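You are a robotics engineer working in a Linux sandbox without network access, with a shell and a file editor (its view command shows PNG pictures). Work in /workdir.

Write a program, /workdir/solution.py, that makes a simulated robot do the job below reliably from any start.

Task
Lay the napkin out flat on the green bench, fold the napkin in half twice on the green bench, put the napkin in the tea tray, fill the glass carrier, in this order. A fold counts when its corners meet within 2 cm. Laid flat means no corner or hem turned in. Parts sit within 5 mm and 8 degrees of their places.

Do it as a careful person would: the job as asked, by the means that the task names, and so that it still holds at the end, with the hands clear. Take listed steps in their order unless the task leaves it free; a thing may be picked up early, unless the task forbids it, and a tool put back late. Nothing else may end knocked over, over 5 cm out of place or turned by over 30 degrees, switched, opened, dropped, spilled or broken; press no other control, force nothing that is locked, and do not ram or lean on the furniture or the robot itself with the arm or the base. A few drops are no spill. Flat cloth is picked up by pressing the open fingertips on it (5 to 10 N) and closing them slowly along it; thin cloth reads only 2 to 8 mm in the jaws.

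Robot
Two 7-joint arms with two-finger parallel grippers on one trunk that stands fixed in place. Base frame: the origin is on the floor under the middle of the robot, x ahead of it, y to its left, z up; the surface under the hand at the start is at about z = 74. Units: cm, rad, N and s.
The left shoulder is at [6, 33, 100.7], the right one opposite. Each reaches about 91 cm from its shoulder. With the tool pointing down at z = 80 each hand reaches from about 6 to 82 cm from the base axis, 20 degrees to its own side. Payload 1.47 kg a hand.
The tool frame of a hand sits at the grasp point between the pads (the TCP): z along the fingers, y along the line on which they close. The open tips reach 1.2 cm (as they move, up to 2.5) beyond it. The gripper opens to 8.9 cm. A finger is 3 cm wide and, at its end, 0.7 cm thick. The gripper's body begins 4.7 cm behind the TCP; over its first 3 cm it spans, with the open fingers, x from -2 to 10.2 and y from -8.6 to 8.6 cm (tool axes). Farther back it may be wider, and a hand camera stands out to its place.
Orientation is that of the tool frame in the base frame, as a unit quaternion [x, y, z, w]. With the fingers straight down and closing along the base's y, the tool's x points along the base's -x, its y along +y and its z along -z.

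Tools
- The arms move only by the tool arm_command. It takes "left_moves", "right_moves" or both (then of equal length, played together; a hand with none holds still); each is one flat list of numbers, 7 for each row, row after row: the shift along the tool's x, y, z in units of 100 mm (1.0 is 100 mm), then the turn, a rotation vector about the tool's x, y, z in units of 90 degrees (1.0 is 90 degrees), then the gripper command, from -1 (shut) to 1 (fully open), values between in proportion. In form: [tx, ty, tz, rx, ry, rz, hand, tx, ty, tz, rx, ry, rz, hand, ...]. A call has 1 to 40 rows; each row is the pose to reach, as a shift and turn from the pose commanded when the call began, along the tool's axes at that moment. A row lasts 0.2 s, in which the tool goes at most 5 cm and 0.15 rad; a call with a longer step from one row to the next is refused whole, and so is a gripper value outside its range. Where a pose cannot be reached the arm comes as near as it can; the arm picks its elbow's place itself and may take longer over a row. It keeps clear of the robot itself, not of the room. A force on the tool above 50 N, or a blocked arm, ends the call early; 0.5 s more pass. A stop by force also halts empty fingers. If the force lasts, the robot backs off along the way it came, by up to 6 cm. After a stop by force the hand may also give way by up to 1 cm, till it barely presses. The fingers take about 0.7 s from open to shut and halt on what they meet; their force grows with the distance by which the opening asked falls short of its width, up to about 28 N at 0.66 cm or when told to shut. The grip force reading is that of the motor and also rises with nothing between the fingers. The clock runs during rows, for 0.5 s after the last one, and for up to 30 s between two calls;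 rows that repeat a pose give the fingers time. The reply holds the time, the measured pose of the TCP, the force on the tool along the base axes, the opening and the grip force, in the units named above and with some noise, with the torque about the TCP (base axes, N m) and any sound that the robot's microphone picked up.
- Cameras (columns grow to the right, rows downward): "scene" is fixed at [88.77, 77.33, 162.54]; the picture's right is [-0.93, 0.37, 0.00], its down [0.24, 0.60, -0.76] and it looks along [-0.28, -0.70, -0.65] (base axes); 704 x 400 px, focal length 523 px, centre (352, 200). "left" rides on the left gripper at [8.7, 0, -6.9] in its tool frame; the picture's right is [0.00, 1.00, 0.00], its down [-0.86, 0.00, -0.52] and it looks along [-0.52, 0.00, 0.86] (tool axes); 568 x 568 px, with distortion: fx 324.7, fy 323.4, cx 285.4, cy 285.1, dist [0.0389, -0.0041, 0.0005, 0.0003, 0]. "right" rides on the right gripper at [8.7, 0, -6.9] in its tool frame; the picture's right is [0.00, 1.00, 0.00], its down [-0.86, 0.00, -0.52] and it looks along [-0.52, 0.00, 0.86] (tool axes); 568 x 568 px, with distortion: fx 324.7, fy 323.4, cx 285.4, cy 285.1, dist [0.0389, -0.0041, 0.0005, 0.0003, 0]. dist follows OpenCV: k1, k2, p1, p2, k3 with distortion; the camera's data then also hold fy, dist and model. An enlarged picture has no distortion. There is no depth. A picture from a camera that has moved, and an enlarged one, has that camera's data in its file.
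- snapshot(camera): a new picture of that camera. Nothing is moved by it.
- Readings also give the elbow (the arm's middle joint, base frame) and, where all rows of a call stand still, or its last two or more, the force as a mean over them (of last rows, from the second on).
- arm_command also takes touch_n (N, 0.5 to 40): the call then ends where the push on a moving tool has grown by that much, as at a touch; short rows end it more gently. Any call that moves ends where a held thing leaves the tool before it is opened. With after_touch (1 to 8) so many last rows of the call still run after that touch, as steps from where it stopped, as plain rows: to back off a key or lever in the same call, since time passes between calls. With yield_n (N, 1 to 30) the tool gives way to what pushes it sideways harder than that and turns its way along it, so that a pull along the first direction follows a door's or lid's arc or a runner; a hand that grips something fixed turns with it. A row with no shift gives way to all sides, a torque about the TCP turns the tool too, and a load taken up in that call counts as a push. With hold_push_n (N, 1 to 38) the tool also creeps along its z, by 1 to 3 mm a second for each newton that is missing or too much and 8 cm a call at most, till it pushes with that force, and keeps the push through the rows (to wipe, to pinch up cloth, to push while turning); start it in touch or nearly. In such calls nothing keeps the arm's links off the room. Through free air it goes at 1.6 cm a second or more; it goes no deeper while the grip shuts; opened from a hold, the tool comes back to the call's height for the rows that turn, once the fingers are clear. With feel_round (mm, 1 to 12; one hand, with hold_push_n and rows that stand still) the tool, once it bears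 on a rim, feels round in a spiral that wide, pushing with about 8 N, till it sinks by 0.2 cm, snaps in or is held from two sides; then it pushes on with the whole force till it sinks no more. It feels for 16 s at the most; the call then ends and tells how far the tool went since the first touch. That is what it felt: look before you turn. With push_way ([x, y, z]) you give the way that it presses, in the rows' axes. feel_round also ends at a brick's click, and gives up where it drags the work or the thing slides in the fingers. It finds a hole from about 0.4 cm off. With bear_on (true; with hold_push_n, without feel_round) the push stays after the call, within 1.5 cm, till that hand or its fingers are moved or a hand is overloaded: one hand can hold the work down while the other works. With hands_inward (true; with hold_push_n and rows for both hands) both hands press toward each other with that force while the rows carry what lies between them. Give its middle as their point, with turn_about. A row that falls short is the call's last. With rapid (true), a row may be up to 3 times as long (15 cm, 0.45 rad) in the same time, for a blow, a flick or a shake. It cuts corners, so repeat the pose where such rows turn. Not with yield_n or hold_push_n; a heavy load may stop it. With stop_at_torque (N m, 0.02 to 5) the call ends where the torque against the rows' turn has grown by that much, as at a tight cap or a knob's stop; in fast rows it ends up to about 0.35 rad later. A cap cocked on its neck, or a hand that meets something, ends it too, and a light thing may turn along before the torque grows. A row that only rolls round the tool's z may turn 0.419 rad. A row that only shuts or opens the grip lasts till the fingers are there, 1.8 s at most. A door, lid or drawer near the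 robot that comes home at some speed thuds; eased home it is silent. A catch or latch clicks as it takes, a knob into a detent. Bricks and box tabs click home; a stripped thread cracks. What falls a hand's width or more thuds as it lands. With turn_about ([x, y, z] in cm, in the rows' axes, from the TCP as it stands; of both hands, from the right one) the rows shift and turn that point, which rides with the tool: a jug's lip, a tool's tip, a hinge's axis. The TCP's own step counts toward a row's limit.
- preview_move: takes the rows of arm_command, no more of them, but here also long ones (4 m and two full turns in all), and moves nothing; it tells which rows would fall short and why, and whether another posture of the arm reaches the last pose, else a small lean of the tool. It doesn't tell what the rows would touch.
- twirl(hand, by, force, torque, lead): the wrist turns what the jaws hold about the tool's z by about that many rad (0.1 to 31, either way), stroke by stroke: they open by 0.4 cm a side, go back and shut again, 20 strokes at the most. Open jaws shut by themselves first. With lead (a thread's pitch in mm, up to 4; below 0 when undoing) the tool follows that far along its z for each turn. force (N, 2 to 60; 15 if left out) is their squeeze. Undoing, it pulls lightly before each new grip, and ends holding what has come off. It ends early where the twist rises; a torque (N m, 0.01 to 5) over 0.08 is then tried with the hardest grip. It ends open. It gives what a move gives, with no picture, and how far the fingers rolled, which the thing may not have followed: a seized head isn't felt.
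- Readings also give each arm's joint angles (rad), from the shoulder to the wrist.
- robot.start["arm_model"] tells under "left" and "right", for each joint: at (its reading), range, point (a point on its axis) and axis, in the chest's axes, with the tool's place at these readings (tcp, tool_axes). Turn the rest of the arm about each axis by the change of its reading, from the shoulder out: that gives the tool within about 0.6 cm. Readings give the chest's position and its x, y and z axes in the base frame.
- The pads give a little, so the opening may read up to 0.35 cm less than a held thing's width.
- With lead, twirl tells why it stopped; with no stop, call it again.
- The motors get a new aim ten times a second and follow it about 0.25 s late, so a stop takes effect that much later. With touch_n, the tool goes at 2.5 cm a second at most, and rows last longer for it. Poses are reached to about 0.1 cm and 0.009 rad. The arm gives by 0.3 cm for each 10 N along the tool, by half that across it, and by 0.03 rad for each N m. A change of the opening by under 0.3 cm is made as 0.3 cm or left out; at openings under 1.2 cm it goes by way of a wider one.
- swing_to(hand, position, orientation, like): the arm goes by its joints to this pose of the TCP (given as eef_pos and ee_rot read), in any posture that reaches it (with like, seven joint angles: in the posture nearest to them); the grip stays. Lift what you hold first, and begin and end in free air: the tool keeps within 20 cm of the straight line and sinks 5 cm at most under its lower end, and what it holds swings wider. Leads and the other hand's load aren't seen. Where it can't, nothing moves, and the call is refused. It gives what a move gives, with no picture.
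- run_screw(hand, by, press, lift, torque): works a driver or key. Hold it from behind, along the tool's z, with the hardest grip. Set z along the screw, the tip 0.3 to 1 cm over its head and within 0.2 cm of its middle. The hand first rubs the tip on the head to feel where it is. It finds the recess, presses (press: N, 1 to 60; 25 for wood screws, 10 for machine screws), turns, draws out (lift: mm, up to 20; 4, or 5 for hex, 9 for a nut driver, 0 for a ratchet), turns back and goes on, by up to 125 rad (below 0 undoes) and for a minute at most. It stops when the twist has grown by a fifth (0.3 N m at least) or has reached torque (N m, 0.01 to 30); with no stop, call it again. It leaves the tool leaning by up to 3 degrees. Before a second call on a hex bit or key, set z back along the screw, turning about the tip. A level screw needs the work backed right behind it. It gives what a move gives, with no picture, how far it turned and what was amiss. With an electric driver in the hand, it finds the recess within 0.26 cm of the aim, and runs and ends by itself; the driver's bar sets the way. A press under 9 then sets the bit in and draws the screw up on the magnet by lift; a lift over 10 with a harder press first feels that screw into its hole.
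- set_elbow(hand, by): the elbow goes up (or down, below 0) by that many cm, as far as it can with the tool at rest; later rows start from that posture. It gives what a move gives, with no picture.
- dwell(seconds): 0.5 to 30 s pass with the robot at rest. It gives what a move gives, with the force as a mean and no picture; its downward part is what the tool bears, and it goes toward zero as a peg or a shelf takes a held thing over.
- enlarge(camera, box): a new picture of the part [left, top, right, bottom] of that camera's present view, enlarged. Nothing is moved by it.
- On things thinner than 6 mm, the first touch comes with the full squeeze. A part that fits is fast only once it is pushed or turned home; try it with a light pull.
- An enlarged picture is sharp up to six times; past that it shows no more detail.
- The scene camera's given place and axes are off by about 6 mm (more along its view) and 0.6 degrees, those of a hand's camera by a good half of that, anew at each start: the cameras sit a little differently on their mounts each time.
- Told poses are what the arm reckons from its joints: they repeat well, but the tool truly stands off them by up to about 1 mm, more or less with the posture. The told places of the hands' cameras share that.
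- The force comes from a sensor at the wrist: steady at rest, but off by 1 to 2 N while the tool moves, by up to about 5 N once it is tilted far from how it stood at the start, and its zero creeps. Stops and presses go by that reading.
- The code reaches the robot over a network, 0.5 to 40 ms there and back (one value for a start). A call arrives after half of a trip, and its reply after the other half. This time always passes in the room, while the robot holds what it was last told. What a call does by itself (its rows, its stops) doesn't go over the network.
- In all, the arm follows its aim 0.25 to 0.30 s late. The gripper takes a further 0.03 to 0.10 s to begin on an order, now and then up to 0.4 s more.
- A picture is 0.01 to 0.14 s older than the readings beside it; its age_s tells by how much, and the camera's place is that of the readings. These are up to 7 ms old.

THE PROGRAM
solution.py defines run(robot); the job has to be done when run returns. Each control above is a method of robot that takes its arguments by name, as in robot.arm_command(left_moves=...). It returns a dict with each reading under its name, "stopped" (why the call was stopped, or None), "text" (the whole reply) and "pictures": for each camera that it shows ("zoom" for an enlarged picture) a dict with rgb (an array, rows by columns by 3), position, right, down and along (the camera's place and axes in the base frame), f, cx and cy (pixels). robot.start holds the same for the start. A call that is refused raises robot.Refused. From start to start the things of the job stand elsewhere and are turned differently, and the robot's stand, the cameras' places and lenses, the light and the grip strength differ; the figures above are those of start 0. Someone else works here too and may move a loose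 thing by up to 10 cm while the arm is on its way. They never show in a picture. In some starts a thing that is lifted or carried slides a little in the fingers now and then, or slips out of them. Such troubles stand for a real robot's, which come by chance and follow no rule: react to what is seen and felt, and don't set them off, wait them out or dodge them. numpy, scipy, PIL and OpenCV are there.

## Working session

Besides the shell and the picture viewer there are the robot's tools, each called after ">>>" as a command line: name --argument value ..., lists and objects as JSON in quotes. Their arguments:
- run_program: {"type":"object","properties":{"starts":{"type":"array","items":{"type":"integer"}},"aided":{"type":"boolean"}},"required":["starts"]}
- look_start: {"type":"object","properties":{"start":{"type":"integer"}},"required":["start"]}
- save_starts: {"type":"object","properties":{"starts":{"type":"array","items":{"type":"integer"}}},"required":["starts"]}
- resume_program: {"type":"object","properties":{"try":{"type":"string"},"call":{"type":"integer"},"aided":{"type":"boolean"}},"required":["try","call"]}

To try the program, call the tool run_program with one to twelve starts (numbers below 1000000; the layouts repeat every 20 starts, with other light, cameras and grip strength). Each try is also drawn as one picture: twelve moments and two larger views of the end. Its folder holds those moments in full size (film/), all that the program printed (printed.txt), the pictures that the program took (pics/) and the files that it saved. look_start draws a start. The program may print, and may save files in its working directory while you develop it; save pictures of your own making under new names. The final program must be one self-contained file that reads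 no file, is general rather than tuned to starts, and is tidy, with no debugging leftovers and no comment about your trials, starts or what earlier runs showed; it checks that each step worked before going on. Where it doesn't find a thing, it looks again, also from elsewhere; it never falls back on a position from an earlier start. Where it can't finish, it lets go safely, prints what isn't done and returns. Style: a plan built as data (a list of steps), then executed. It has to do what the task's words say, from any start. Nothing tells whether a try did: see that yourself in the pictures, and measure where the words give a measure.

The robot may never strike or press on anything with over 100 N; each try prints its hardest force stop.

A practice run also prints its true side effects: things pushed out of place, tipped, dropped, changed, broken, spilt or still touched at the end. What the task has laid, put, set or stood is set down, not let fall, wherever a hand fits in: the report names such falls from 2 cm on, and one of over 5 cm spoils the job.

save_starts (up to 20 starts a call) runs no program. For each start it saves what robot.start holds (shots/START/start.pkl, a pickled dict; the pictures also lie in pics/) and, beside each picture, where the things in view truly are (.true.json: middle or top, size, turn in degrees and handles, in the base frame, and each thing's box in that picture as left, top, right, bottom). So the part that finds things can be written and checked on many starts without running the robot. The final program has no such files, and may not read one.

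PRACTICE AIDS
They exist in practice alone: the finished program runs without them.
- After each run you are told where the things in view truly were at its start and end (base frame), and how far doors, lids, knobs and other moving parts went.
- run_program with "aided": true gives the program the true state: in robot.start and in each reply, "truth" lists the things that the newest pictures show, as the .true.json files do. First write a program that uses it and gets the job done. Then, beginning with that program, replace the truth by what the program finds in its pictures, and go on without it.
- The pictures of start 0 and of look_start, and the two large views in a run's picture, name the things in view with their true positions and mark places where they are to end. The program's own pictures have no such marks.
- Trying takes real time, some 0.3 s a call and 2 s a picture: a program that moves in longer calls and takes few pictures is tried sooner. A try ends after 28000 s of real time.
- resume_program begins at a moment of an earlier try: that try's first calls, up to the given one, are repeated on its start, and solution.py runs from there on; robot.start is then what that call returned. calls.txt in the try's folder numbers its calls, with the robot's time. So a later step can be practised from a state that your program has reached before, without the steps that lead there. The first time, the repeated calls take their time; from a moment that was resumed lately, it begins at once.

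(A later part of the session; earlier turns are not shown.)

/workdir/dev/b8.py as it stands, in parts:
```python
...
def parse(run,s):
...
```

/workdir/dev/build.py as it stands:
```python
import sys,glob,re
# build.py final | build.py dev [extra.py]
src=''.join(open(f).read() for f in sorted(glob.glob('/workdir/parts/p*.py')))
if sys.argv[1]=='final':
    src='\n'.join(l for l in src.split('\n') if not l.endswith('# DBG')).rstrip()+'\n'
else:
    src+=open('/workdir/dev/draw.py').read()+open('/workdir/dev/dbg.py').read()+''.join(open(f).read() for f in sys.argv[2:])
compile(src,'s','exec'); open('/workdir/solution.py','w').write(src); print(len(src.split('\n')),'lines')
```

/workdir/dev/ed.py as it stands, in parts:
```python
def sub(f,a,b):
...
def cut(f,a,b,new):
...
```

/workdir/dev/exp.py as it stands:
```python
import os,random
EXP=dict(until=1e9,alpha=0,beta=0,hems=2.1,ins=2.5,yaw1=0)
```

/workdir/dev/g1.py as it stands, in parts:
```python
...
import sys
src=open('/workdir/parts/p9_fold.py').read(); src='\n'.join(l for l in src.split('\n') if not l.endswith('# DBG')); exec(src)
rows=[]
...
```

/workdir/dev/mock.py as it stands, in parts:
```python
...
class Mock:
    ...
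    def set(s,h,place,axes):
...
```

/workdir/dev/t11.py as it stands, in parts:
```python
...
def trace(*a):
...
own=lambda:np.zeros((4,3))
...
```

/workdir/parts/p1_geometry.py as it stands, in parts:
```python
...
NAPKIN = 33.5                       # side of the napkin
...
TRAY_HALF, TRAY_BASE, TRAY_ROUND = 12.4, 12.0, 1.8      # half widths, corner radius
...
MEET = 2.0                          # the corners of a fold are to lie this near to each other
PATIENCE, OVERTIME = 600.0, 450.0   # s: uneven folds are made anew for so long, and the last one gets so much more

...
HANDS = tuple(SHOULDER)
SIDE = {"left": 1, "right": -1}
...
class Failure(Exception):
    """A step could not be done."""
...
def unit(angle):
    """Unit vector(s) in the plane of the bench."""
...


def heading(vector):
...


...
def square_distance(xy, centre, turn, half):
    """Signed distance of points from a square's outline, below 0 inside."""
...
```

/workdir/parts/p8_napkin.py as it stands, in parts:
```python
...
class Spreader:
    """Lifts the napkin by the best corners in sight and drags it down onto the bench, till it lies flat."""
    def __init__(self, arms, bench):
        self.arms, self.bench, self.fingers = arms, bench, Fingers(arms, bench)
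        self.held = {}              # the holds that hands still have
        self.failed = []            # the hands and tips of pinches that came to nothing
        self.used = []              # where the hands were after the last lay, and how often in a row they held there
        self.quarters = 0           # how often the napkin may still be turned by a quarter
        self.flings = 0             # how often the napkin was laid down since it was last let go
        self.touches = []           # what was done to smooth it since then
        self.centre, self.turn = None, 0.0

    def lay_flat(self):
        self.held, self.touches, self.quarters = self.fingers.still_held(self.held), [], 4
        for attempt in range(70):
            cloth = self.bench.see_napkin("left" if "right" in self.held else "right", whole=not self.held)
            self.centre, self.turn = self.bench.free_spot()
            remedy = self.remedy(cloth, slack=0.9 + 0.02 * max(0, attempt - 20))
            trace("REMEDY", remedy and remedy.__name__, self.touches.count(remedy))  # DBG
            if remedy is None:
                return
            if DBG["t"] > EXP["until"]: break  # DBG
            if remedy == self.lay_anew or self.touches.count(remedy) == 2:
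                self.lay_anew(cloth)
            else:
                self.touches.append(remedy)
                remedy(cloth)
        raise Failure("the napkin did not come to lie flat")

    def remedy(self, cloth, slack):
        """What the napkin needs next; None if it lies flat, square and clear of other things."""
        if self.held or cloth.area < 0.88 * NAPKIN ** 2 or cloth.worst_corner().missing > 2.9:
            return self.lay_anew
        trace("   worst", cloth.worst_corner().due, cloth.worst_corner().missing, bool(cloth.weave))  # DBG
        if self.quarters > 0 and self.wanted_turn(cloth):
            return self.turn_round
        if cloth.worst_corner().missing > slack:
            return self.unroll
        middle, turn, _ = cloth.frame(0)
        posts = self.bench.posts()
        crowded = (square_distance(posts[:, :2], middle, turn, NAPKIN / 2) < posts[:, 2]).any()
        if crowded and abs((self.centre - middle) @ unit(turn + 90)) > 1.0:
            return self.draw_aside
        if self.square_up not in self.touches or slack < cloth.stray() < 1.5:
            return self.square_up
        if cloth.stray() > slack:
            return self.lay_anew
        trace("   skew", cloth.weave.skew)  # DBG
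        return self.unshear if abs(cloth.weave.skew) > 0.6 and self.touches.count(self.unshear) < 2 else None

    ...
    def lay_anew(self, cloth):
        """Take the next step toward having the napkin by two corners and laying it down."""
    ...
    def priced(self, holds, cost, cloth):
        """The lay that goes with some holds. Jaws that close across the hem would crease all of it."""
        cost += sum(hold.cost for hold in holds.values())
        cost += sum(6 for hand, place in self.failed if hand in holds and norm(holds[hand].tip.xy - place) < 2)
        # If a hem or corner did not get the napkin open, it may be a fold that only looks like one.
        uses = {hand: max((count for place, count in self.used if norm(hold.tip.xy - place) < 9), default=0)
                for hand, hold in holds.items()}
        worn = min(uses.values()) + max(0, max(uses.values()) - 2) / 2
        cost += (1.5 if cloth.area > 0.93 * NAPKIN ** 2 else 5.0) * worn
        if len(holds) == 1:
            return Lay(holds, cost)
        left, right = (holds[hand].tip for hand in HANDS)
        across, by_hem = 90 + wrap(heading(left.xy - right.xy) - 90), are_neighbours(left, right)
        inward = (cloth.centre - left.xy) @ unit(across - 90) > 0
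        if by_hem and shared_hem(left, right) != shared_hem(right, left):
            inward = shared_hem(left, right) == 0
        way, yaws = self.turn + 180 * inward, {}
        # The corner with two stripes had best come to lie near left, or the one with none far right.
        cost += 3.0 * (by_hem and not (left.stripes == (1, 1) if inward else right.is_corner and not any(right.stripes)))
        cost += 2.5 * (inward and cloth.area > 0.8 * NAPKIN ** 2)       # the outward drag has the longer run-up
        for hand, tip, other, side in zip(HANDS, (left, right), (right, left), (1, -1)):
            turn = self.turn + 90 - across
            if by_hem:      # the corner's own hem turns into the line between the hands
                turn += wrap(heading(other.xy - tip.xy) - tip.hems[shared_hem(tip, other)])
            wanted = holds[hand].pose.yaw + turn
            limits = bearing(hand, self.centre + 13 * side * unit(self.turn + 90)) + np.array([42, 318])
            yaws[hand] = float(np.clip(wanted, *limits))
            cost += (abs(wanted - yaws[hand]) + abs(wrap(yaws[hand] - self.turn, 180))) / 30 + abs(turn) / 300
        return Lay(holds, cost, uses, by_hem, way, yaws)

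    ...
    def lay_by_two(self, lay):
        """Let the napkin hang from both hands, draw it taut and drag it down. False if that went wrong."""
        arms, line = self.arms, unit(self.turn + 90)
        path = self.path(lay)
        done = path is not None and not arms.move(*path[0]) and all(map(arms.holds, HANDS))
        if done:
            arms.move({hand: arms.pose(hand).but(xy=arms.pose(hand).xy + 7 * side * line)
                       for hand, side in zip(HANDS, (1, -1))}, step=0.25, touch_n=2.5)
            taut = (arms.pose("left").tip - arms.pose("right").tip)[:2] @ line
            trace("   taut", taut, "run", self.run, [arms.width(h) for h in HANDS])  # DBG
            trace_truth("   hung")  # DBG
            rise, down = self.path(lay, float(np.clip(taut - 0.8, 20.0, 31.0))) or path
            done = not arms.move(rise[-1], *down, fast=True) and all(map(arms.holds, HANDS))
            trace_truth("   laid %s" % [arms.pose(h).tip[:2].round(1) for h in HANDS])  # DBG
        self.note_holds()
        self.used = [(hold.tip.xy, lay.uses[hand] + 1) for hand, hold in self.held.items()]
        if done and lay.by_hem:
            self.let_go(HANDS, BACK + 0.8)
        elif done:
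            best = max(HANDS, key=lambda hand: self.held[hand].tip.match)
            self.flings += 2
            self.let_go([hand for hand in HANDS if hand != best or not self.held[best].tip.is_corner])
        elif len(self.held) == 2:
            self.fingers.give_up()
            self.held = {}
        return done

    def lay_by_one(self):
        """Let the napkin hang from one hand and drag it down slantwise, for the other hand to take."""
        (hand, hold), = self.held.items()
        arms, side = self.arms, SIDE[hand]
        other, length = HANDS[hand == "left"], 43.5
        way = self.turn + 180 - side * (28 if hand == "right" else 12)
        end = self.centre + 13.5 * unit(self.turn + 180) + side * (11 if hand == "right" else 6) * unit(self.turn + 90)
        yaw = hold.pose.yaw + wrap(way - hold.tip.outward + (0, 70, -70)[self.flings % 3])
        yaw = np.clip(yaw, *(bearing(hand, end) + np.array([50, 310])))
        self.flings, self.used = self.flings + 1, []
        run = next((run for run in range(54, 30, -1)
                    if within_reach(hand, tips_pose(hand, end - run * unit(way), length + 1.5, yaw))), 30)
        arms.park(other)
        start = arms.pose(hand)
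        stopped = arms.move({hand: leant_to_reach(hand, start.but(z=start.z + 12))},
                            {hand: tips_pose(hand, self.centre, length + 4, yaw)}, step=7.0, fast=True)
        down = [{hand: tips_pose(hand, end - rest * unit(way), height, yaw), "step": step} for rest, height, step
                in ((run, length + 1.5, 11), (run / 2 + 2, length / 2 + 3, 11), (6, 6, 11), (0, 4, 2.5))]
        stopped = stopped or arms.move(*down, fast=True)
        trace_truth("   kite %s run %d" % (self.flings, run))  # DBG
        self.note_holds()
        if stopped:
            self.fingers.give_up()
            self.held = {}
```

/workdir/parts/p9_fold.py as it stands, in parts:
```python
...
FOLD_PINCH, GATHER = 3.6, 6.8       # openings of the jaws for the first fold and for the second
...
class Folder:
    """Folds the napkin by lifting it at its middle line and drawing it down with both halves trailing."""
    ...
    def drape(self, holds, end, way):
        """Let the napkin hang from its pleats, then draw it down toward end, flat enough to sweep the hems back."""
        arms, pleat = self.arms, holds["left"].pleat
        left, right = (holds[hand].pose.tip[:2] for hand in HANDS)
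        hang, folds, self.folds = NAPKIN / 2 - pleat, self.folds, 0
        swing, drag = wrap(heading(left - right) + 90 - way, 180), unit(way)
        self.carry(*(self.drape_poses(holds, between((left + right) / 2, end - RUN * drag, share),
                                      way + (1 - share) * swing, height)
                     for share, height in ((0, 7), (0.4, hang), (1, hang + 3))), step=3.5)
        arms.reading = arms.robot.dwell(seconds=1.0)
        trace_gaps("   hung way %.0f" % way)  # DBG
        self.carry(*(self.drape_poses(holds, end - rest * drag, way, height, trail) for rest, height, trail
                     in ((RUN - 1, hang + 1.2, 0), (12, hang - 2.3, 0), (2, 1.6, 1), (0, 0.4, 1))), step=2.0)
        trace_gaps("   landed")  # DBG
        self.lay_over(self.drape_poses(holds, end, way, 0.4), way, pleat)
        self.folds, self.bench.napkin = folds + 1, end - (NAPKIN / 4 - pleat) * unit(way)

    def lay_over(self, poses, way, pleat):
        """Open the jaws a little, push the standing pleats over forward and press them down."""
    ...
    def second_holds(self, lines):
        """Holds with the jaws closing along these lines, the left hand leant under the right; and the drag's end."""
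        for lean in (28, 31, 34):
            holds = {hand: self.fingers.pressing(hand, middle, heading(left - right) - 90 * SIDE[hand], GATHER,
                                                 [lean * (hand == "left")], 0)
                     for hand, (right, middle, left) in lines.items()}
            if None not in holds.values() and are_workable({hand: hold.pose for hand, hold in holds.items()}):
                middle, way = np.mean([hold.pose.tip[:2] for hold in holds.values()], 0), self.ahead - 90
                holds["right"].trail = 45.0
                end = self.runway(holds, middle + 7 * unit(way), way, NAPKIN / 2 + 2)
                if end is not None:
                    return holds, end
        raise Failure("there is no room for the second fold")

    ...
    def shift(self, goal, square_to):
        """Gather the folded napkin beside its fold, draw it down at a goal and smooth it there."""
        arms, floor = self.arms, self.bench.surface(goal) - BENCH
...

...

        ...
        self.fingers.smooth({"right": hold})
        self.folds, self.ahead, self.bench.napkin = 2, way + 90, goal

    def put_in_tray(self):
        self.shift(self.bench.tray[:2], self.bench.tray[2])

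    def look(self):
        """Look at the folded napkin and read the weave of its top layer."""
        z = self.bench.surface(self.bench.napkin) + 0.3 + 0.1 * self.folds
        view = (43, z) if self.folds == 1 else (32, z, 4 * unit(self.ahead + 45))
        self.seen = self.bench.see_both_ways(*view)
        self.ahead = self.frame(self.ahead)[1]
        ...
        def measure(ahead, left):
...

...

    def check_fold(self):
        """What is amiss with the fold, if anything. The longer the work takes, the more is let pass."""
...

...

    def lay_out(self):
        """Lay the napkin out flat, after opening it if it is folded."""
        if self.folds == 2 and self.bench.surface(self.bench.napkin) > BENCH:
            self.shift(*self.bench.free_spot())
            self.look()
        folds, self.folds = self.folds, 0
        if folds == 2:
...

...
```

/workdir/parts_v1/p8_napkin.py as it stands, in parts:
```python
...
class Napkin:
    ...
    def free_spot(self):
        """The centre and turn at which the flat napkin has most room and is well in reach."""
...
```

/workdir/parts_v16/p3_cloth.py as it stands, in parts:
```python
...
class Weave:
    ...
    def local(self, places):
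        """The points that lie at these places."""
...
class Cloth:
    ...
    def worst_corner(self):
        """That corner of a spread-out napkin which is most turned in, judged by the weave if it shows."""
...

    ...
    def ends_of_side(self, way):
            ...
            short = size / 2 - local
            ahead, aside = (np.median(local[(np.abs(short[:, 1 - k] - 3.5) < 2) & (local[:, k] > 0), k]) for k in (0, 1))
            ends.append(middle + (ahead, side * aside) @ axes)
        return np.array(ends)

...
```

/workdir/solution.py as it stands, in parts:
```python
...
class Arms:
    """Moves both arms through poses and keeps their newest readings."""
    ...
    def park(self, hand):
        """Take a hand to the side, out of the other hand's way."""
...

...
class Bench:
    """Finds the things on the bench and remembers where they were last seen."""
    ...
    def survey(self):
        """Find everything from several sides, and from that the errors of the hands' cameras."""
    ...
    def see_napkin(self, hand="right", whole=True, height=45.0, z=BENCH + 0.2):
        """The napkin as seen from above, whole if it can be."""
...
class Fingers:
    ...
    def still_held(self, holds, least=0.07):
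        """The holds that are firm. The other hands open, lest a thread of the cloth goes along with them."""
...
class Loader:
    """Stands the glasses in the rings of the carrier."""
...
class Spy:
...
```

View /workdir/viz/a.jpg

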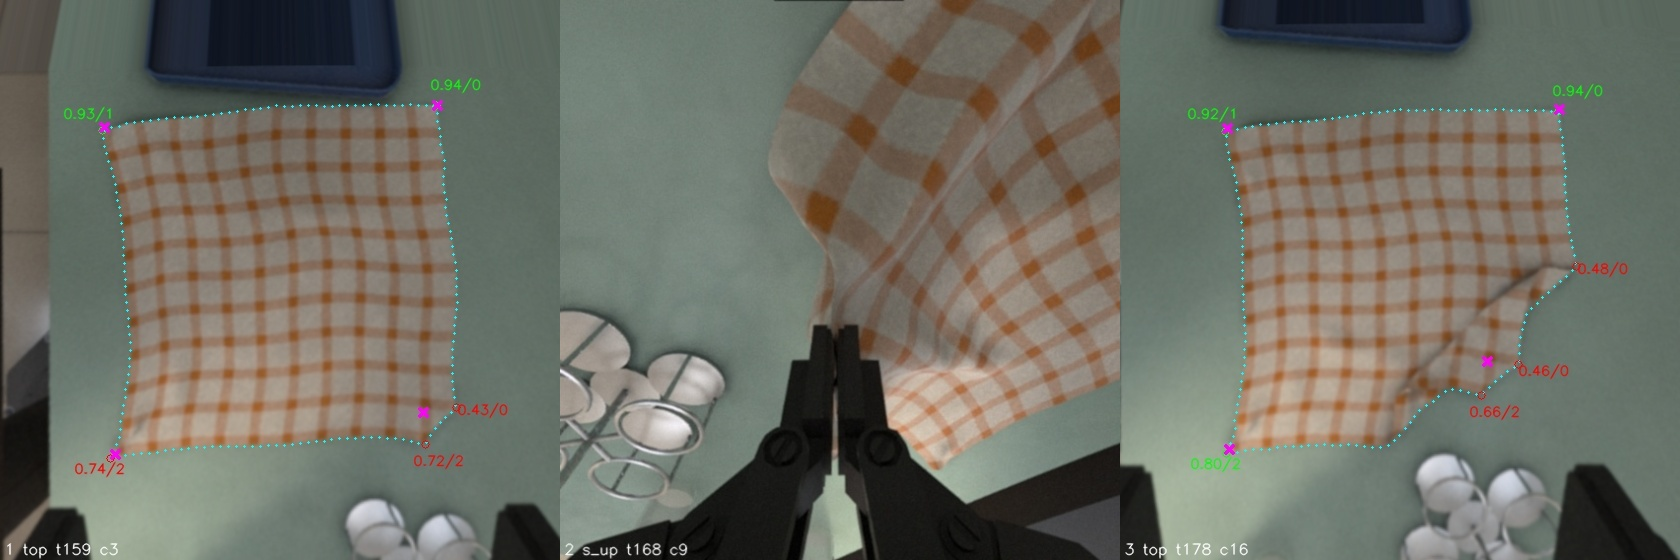

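```bash
cd /workdir && cat > parts/pb_plan.py <<'E'
# ---------------------------------------------------------------- the plan
@dataclass
class Step:
    """A part of the job. Its act raises a Failure if it goes wrong; its measure tells by how many cm it is off."""
    name: str
    act: object
    back_to: str = None     # the step to begin again with; by default itself
    tries: int = 3
    measure: object = None
    limit: float = 0.0      # how far off it may be
    aim: float = np.inf     # what is farther off than this is made anew, while there is time


def make_plan(spreader, folder, loader):
    room = "make room for the napkin"
    return [Step(room, loader.make_room, tries=8),
            Step("lay the napkin out flat", folder.lay_out, room, 8, spreader.stray, 1.2),
            Step("fold the napkin in half", folder.fold_once, room, 8, folder.gap, MEET, 1.0),
            Step("fold the napkin in half again", folder.fold_again, room, 8, folder.gap, MEET, 2.2),
            Step("put the napkin in the tray", folder.put_in_tray, room, 8, folder.gap, MEET, 2.1),
            *(Step(f"stand glass {number} in the carrier", loader.load_glass, tries=4) for number in (1, 2, 3, 4))]


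def execute(plan, bench, let_go):
    """Do the steps in order, going back where one goes wrong. Returns what is not done."""
    names, amiss, index = [step.name for step in plan], {}, 0
    while index < len(plan):
        step = plan[index]
        try:
            if not bench.known:
                bench.survey()
            step.act()
            off, spent = step.measure() if step.measure else 0.0, bench.arms.clock / PATIENCE
            amiss[index] = None if off <= step.limit else f"{off:.1f} cm off" if np.isfinite(off) else "rumpled"
            again = spent < 1 and off > step.aim + 0.5 * spent
            trace("EST", ["room", "flat", "strip", "stack", "tray", *"1234"][index], off)  # DBG
            if index == 1: trace("FLAT", 0, own().tolist() if own() is not None else None)  # DBG
        except Exception as failure:
            import traceback; trace("FAIL", failure if isinstance(failure, Failure) else "EXC " + traceback.format_exc())  # DBG
            amiss[index], again = str(failure), True
            let_go()
            bench.known &= not isinstance(failure, Moved)
            step.tries -= 1
            if step.tries == 0 or step.back_to and bench.arms.clock > PATIENCE + OVERTIME:
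                break
        print(f"{bench.arms.clock:.0f} s, {step.name}: {amiss[index] or 'done'}{', once more' if again else ''}")
        if again and index in (2, 3, 4): trace("UNFOLD", step.name)  # DBG
        index = names.index(step.back_to or step.name) if again else index + 1
    return [f"{name} ({amiss[k]})" for k, name in enumerate(names[:index + 1]) if amiss[k]] + names[index + 1:]


def run(robot):
    robot = Spy(robot)  # DBG
    arms = Arms(robot)
    bench = Bench(arms)
    spreader, loader = Spreader(arms, bench), Loader(arms, bench)

    def let_go():
        loader.give_up()
        spreader.give_up()

    undone = execute(make_plan(spreader, Folder(arms, bench, spreader), loader), bench, let_go)
    for hand in HANDS:
        arms.park(hand)
    print("Not done: " + "; ".join(undone) if undone else "The job is done.")
E
cat > /tmp/e.py <<'E'
exec(open('/workdir/dev/ed.py').read())
F='parts/p9_fold.py'; S='parts/p8_napkin.py'
cut(F,'    def check_fold(self):','    def lay_out(self):','')
sub(F,'''        self.folds, self.bench.napkin = folds + 1, end - (NAPKIN / 4 - pleat) * unit(way)
''','''        self.folds, self.bench.napkin = folds + 1, end - (NAPKIN / 4 - pleat) * unit(way)
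        self.look()
''')
sub(F,'''        self.folds, self.ahead, self.bench.napkin = 2, way + 90, goal

    def put_in_tray(self):
        self.shift(self.bench.tray[:2], self.bench.tray[2])
''','''        self.folds, self.ahead, self.bench.napkin = 2, way + 90, goal
        self.look()

    def put_in_tray(self):
        bench = self.bench
        self.shift(bench.tray[:2], bench.tray[2])
        if min(square_distance(cloth.outline, bench.tray[:2], bench.tray[2], TRAY_HALF).max()
               for cloth in self.seen) > 0.5:
            raise Failure("the napkin hangs over the tray's rim")
''')
sub(F,'''            self.shift(*self.bench.free_spot())
            self.look()
''','''            self.shift(*self.bench.free_spot())
''')
sub(F,'''heading(left - right) - 90 * SIDE[hand], GATHER,
                                                 [lean''','''heading(left - right) - 90 * SIDE[hand], GATHER,
                                                 [lean''')
cut(S,'    def lay_flat(self):','    def remedy(self','''    def lay_flat(self):
        self.held, self.touches, self.quarters = self.fingers.still_held(self.held), [], 3
        for attempt in range(70):
            self.seen = self.bench.see_napkin("left" if "right" in self.held else "right", whole=not self.held)
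            self.centre, self.turn = self.bench.free_spot()
            late = max(0.0, self.arms.clock - PATIENCE)
            self.quarters *= not late
            remedy = self.remedy(self.seen, slack=0.9 + 0.02 * (max(0, attempt - 20) + late))
            trace("REMEDY", remedy and remedy.__name__, self.touches.count(remedy))  # DBG
            if remedy is None:
                return
            if late > OVERTIME:
                break
            if remedy == self.lay_anew or self.touches.count(remedy) == 2:
                self.lay_anew(self.seen)
            else:
                self.touches.append(remedy)
                remedy(self.seen)
        raise Failure("the napkin did not come to lie flat")

    def stray(self):
        return self.seen.stray()

    def give_up(self):
        self.fingers.give_up()
        self.held = {}

''')
sub(S,'''        self.centre, self.turn = None, 0.0
''','''        self.seen = None            # the newest view of it
        self.centre, self.turn = None, 0.0
''')
sub(S,'cloth.worst_corner().missing > 2.9:','cloth.worst_corner().missing > max(2.9, slack):')
sub(S,'''        elif len(self.held) == 2:
            self.fingers.give_up()
            self.held = {}
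''','''        elif len(self.held) == 2:
            self.give_up()
''')
sub(S,'''        if stopped:
            self.fingers.give_up()
            self.held = {}
''','''        if stopped:
            self.give_up()
''')
sub(S,'''        cost += 3.0 * (by_hem and not (left.stripes == (1, 1) if inward else right.is_corner and not any(right.stripes)))
''','''        lead, stripes = (left, (1, 1)) if inward else (right, (0, 0))
        cost += 3.0 * (by_hem and not (lead.is_corner and lead.stripes == stripes))
''')
sub('parts/p3_cloth.py','''            ahead, aside = (np.median(local[(np.abs(short[:, 1 - k] - 3.5) < 2) & (local[:, k] > 0), k]) for k in (0, 1))
''','''            ahead, aside = (np.median(local[(np.abs(short[:, 1 - k] - 3.5) < 2) & (local[:, k] > 0), k])
                            for k in (0, 1))
''')
sub('parts/p1_geometry.py','600.0, 450.0','520.0, 330.0')
E
python3 /tmp/e.py && python3 dev/build.py final && awk 'length>120{print FILENAME": "FNR": "length}' solution.py; grep -n "EXP\|DBG\|trace" solution.py; python3 -m pyflakes solution.py 2>&1 | head; cat dev/mock.py | head -80; cat dev/t11.py
```

```text
2172 lines
python3.13: No module named pyflakes
exec(open('/workdir/solution.py').read())
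import pickle,sys,json,glob,copy
sys.path.insert(0,'/workdir/dev'); from vx import loadpic
os.chdir('/workdir/viz')
QUIET=[False]
_tr=trace
def trace(*a):
    if not QUIET[0]: print(*a)
def save(im,tag): pass
def trace_move(arms,goal):
    for h,p in goal.items():
        if not within_reach(h,p): print('      (out of model reach)',h,p.numbers)
    g=gap_between({h:arms.pose(h) for h in HANDS})
    if g<0: print('      (gap)',g,[arms.pose(h).numbers for h in HANDS])
class Mock:
    class Refused(Exception): pass
    def __init__(s,n=4):
        s.start=pickle.load(open(f'/workdir/shots/{n}/start.pkl','rb')); s.r={k:v for k,v in s.start.items() if k!='pictures'}; s.r['text']=''; s.r['stopped']=None; s.pic=None; s.t=0; s.thick=0.2
    def set(s,h,place,axes):
        s.r=copy.deepcopy(s.r); s.r[h+'_eef_pos']=list(place); s.r[h+'_ee_rot']=list(Rotation.from_matrix(axes).as_quat())
        lean=axes[:2,2]/np.sinc(np.arccos(np.clip(-axes[2,2],-1,1))/np.pi)*180/np.pi
        yaw=-heading((Pose(0,0,0,0,*lean).axes.T@axes)[:2,0]); sg=1 if h=='left' else -1
        s.r[h+'_joint angles']=[0,0,0,2,0,1,sg*np.radians(wrap(yaw-bearing(h,np.array(place[:2]))-180))]
    def arm_command(s,**kw):
        for h in HANDS:
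            if h+'_moves' in kw:
                rows=np.reshape(kw[h+'_moves'],(-1,7)); row=rows[3 if 'touch_n' in kw and len(rows)>3 else -1]; ax=Rotation.from_quat(s.r[h+'_ee_rot']).as_matrix()
                d=np.diff(np.vstack([np.zeros(7),rows]),axis=0); lim=3 if kw.get('rapid') else 1
                if norm(d[:,:3]).max()>0.5*lim or norm(d[:,3:6]).max()*np.pi/2>0.15*lim: print('      (too long a row)',norm(d[:,:3]).max(),norm(d[:,3:6]).max()*np.pi/2)
                s.set(h,np.array(s.r[h+'_eef_pos'])+10*ax@row[:3],ax@Rotation.from_rotvec(row[3:6]*np.pi/2).as_matrix())
                s.r[h+'_gripper_width']=max((row[6]+1)/2*OPEN,s.thick); n=len(rows)
        s.t+=0.2*n+0.5; s.r['time_s']=s.t
        return s.r
    def swing_to(s,hand,position,orientation,like): s.set(hand,position,Rotation.from_quat(orientation).as_matrix()); return s.r
    def dwell(s,seconds): return s.r
    def snapshot(s,camera): return {'pictures':{camera:s.pic}}
def setup(n):
    r=Mock(n); arms=Arms(r); b=Bench(arms); T=json.load(open(glob.glob(f'/workdir/shots/{n}/pics/*scene.true.json')[0]))['things']
    for t in T:
        if t['name']=='tea tray' and 'centre' in t: b.tray=np.array([*t['centre'][:2],wrap(t['yaw'],90)])
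        if t['name']=='glass carrier': b.carrier=np.array([*t['centre'][:2],wrap(t['yaw'],90)])
        if t['name']=='chai glass': b.glasses.append(np.array(t['centre'][:2]))
        if t['name']=='napkin': b.napkin=np.array(t['centre'][:2]); b.front=b.napkin[0]-21.7
    if b.tray is None: b.tray=np.array([b.napkin[0],b.napkin[1]-32,0])
    return r,arms,b
exec(open('/workdir/dev/mock.py').read())
import time
trace_gaps=trace_fold=dump_views=trace_truth=lambda *a:None
def trace(*a):
    if 'runway' in a[0] or 'no route' in a[0] or 'holds' in a[0] or 'PROBE' in a[0] or 'probe' in a[0] or 'AGAIN' in a[0]: print('   ',*a[:5])
Mock.set_elbow=lambda s,**k:s.r
own=lambda:np.zeros((4,3))
class W:
    found=range(100); margins=np.array([.46,.46])
    def __init__(s,c,t): s.c,s.t=c,t
    def at(s,p): return s.c+np.array(p)@unit(s.t+np.array([0,90]))
    def local(s,p): return (p-s.c)@unit(s.t+np.array([0,90])).T
class C:
    def __init__(s,mid,turn,size):
        s.m,s.t,s.s=mid,turn,np.array(size); s.weave=W(mid,turn); s.centre=mid; s.area=np.prod(size)
        k=np.array([(1,1),(-1,1),(-1,-1),(1,-1)])*s.s/2; s.outline=s.weave.at(np.linspace(k,np.roll(k,1,0),100).reshape(-1,2))
    def frame(s,way):
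        k=round((way-s.t)/90); return s.m,s.t+90*k,s.s[::-1] if k%2 else s.s
    def ends_of_side(s,way):
        m,t,z=s.frame(way); return np.array([m+(z/2*(1,k))@unit(t+np.array([0,90])) for k in (-1,1)])
    def top_layer(s,way,mg,size): return W(s.ends_of_side(way)[1],s.frame(way)[1])
for n in map(int,sys.argv[1].split(',')) if len(sys.argv)>1 else range(20):
    r,arms,b=setup(n); r.thick=0.3; S=Spreader(arms,b); F=Folder(arms,b,S); c,t=b.free_spot(); arms.aside['right']=b.tray[1]-4; print(n,c,t); t0=time.time(); arms.raise_elbows=lambda:0; S.lay_flat=lambda:0
    def look(cl): 
        arms.park('left'); b.view_pose('right',cl.m,36,270) and arms.travel({"right":b.view_pose("right",cl.m,36,270)}); b.see_both_ways=lambda *a:[cl,cl]
        if F.folds: F.look()
    om=arms.move; worst=[9,9]
    def move(*stops,**k):
        for s in stops:
            for h in HANDS:
                if h in s and s[h].z<90: worst[0]=min(worst[0],clearance(s[h],b.posts()))
        g=arms.least_gap(*[{h:s[h] for h in HANDS if h in s} for s in stops]); worst[1]=min(worst[1],g)
        if g<0.5: print('      gap %.1f'%g,sys._getframe(1).f_code.co_name,[[s[h].numbers[:6].round() for h in HANDS if h in s] for s in stops])
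        return om(*stops,**k)
    arms.move=move
    def rep(tag): print('    ',tag,'worst',np.round(worst,1)); worst[:]=9,9
    try:
        look(C(c,t,(33.5,33.5))); F.fold_once(); rep('fold1'); st=C(b.napkin,F.ahead,(17,33.5))
        look(st); F.lay_out(); rep('open strip'); F.folds=1; b.napkin=st.m
        look(st); r.thick=0.6; oa=F.look
        def again(): r.thick=0.3; look.__call__; arms.park('left'); oa()
        F.look=again; F.fold_again(); F.look=oa; rep('fold2'); st=C(b.napkin,F.ahead,(17,17))
        look(st); F.lay_out(); rep('open stack'); F.folds=2; b.napkin=st.m
        look(st); F.put_in_tray(); rep('tray')
        look(C(b.napkin,F.ahead,(17,17))); F.shift(c,t); rep('back')
    except Failure as e: print('    FAIL',e)
```

```bash
cd /workdir && cat > dev/names.py <<'E'
import ast,builtins,symtable,sys,re
src=open('/workdir/solution.py').read(); top=symtable.symtable(src,'s','exec'); defined={s.get_name() for s in top.get_symbols() if s.is_assigned() or s.is_imported() or s.is_namespace()}
def walk(t):
    for s in t.get_symbols():
        if s.is_global() and s.is_referenced() and s.get_name() not in defined and not hasattr(builtins,s.get_name()): print('undefined',s.get_name(),t.get_name())
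    for c in t.get_children(): walk(c)
walk(top)
tree=ast.parse(src); names=set(defined)|{n.name for n in ast.walk(tree) if isinstance(n,ast.FunctionDef)}
for n in sorted(names):
    if len(re.findall(r'\b'+n+r'\b',src))<2 and not n.startswith('__'): print('unused',n)
for f in ast.walk(tree):
    if isinstance(f,ast.FunctionDef):
        st={n.id for n in ast.walk(f) if isinstance(n,ast.Name) and isinstance(n.ctx,ast.Store)}|{a.arg for a in f.args.args}; ld={n.id for n in ast.walk(f) if isinstance(n,ast.Name) and isinstance(n.ctx,ast.Load)}
        if st-ld-{'_','self'}: print('unused local',f.name,st-ld-{'_','self'})
E
python3 dev/names.py; python3 dev/build.py dev dev/exp.py && timeout 300 python3 dev/t11.py 3 2>&1 | cut -c1-200 | tail -20
```

```text
unused local choose {'price'}
unused local shift_glass {'price'}
2305 lines
3 [ 48.75 -20.45] 0.0
       runway (np.float64(0.0), array([ 34.75, -20.45])) [ 34.75 -20.45]
     fold1 worst [2.8 6. ]
    holds 0.1500000000000018 0.0 hem {'left': (array([49.83, -3.7 ]), 1.0, (0, 0), array([180.,  -0.,  -0.]), 450), 'right': (array([ 49.83, -37.2 ]), 1.0, (0, 0), array([180.,  -0.,   0.]), 270)}
     open strip worst [1.6 9. ]
       runway (np.float64(0.0), array([ 41.48, -27.25])) [ 41.48 -27.25]
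       AGAIN [0.6, 0.6]
       runway (np.float64(0.0), array([ 41.67, -27.25])) [ 41.67 -27.25]
     fold2 worst [3.1 2.1]
    holds 3.627814914520222 0.0 hem {'left': (array([ 49.38, -14.57]), 1.0, (0, 0), array([180.,  -0.,  -0.]), 450), 'right': (array([ 43.28, -37.08]), 1.0, (0, 0), array([180.,   0.,   0.]), 270)}
     open stack worst [2.9 3.9]
    FAIL the napkin hangs over the tray's rim
```

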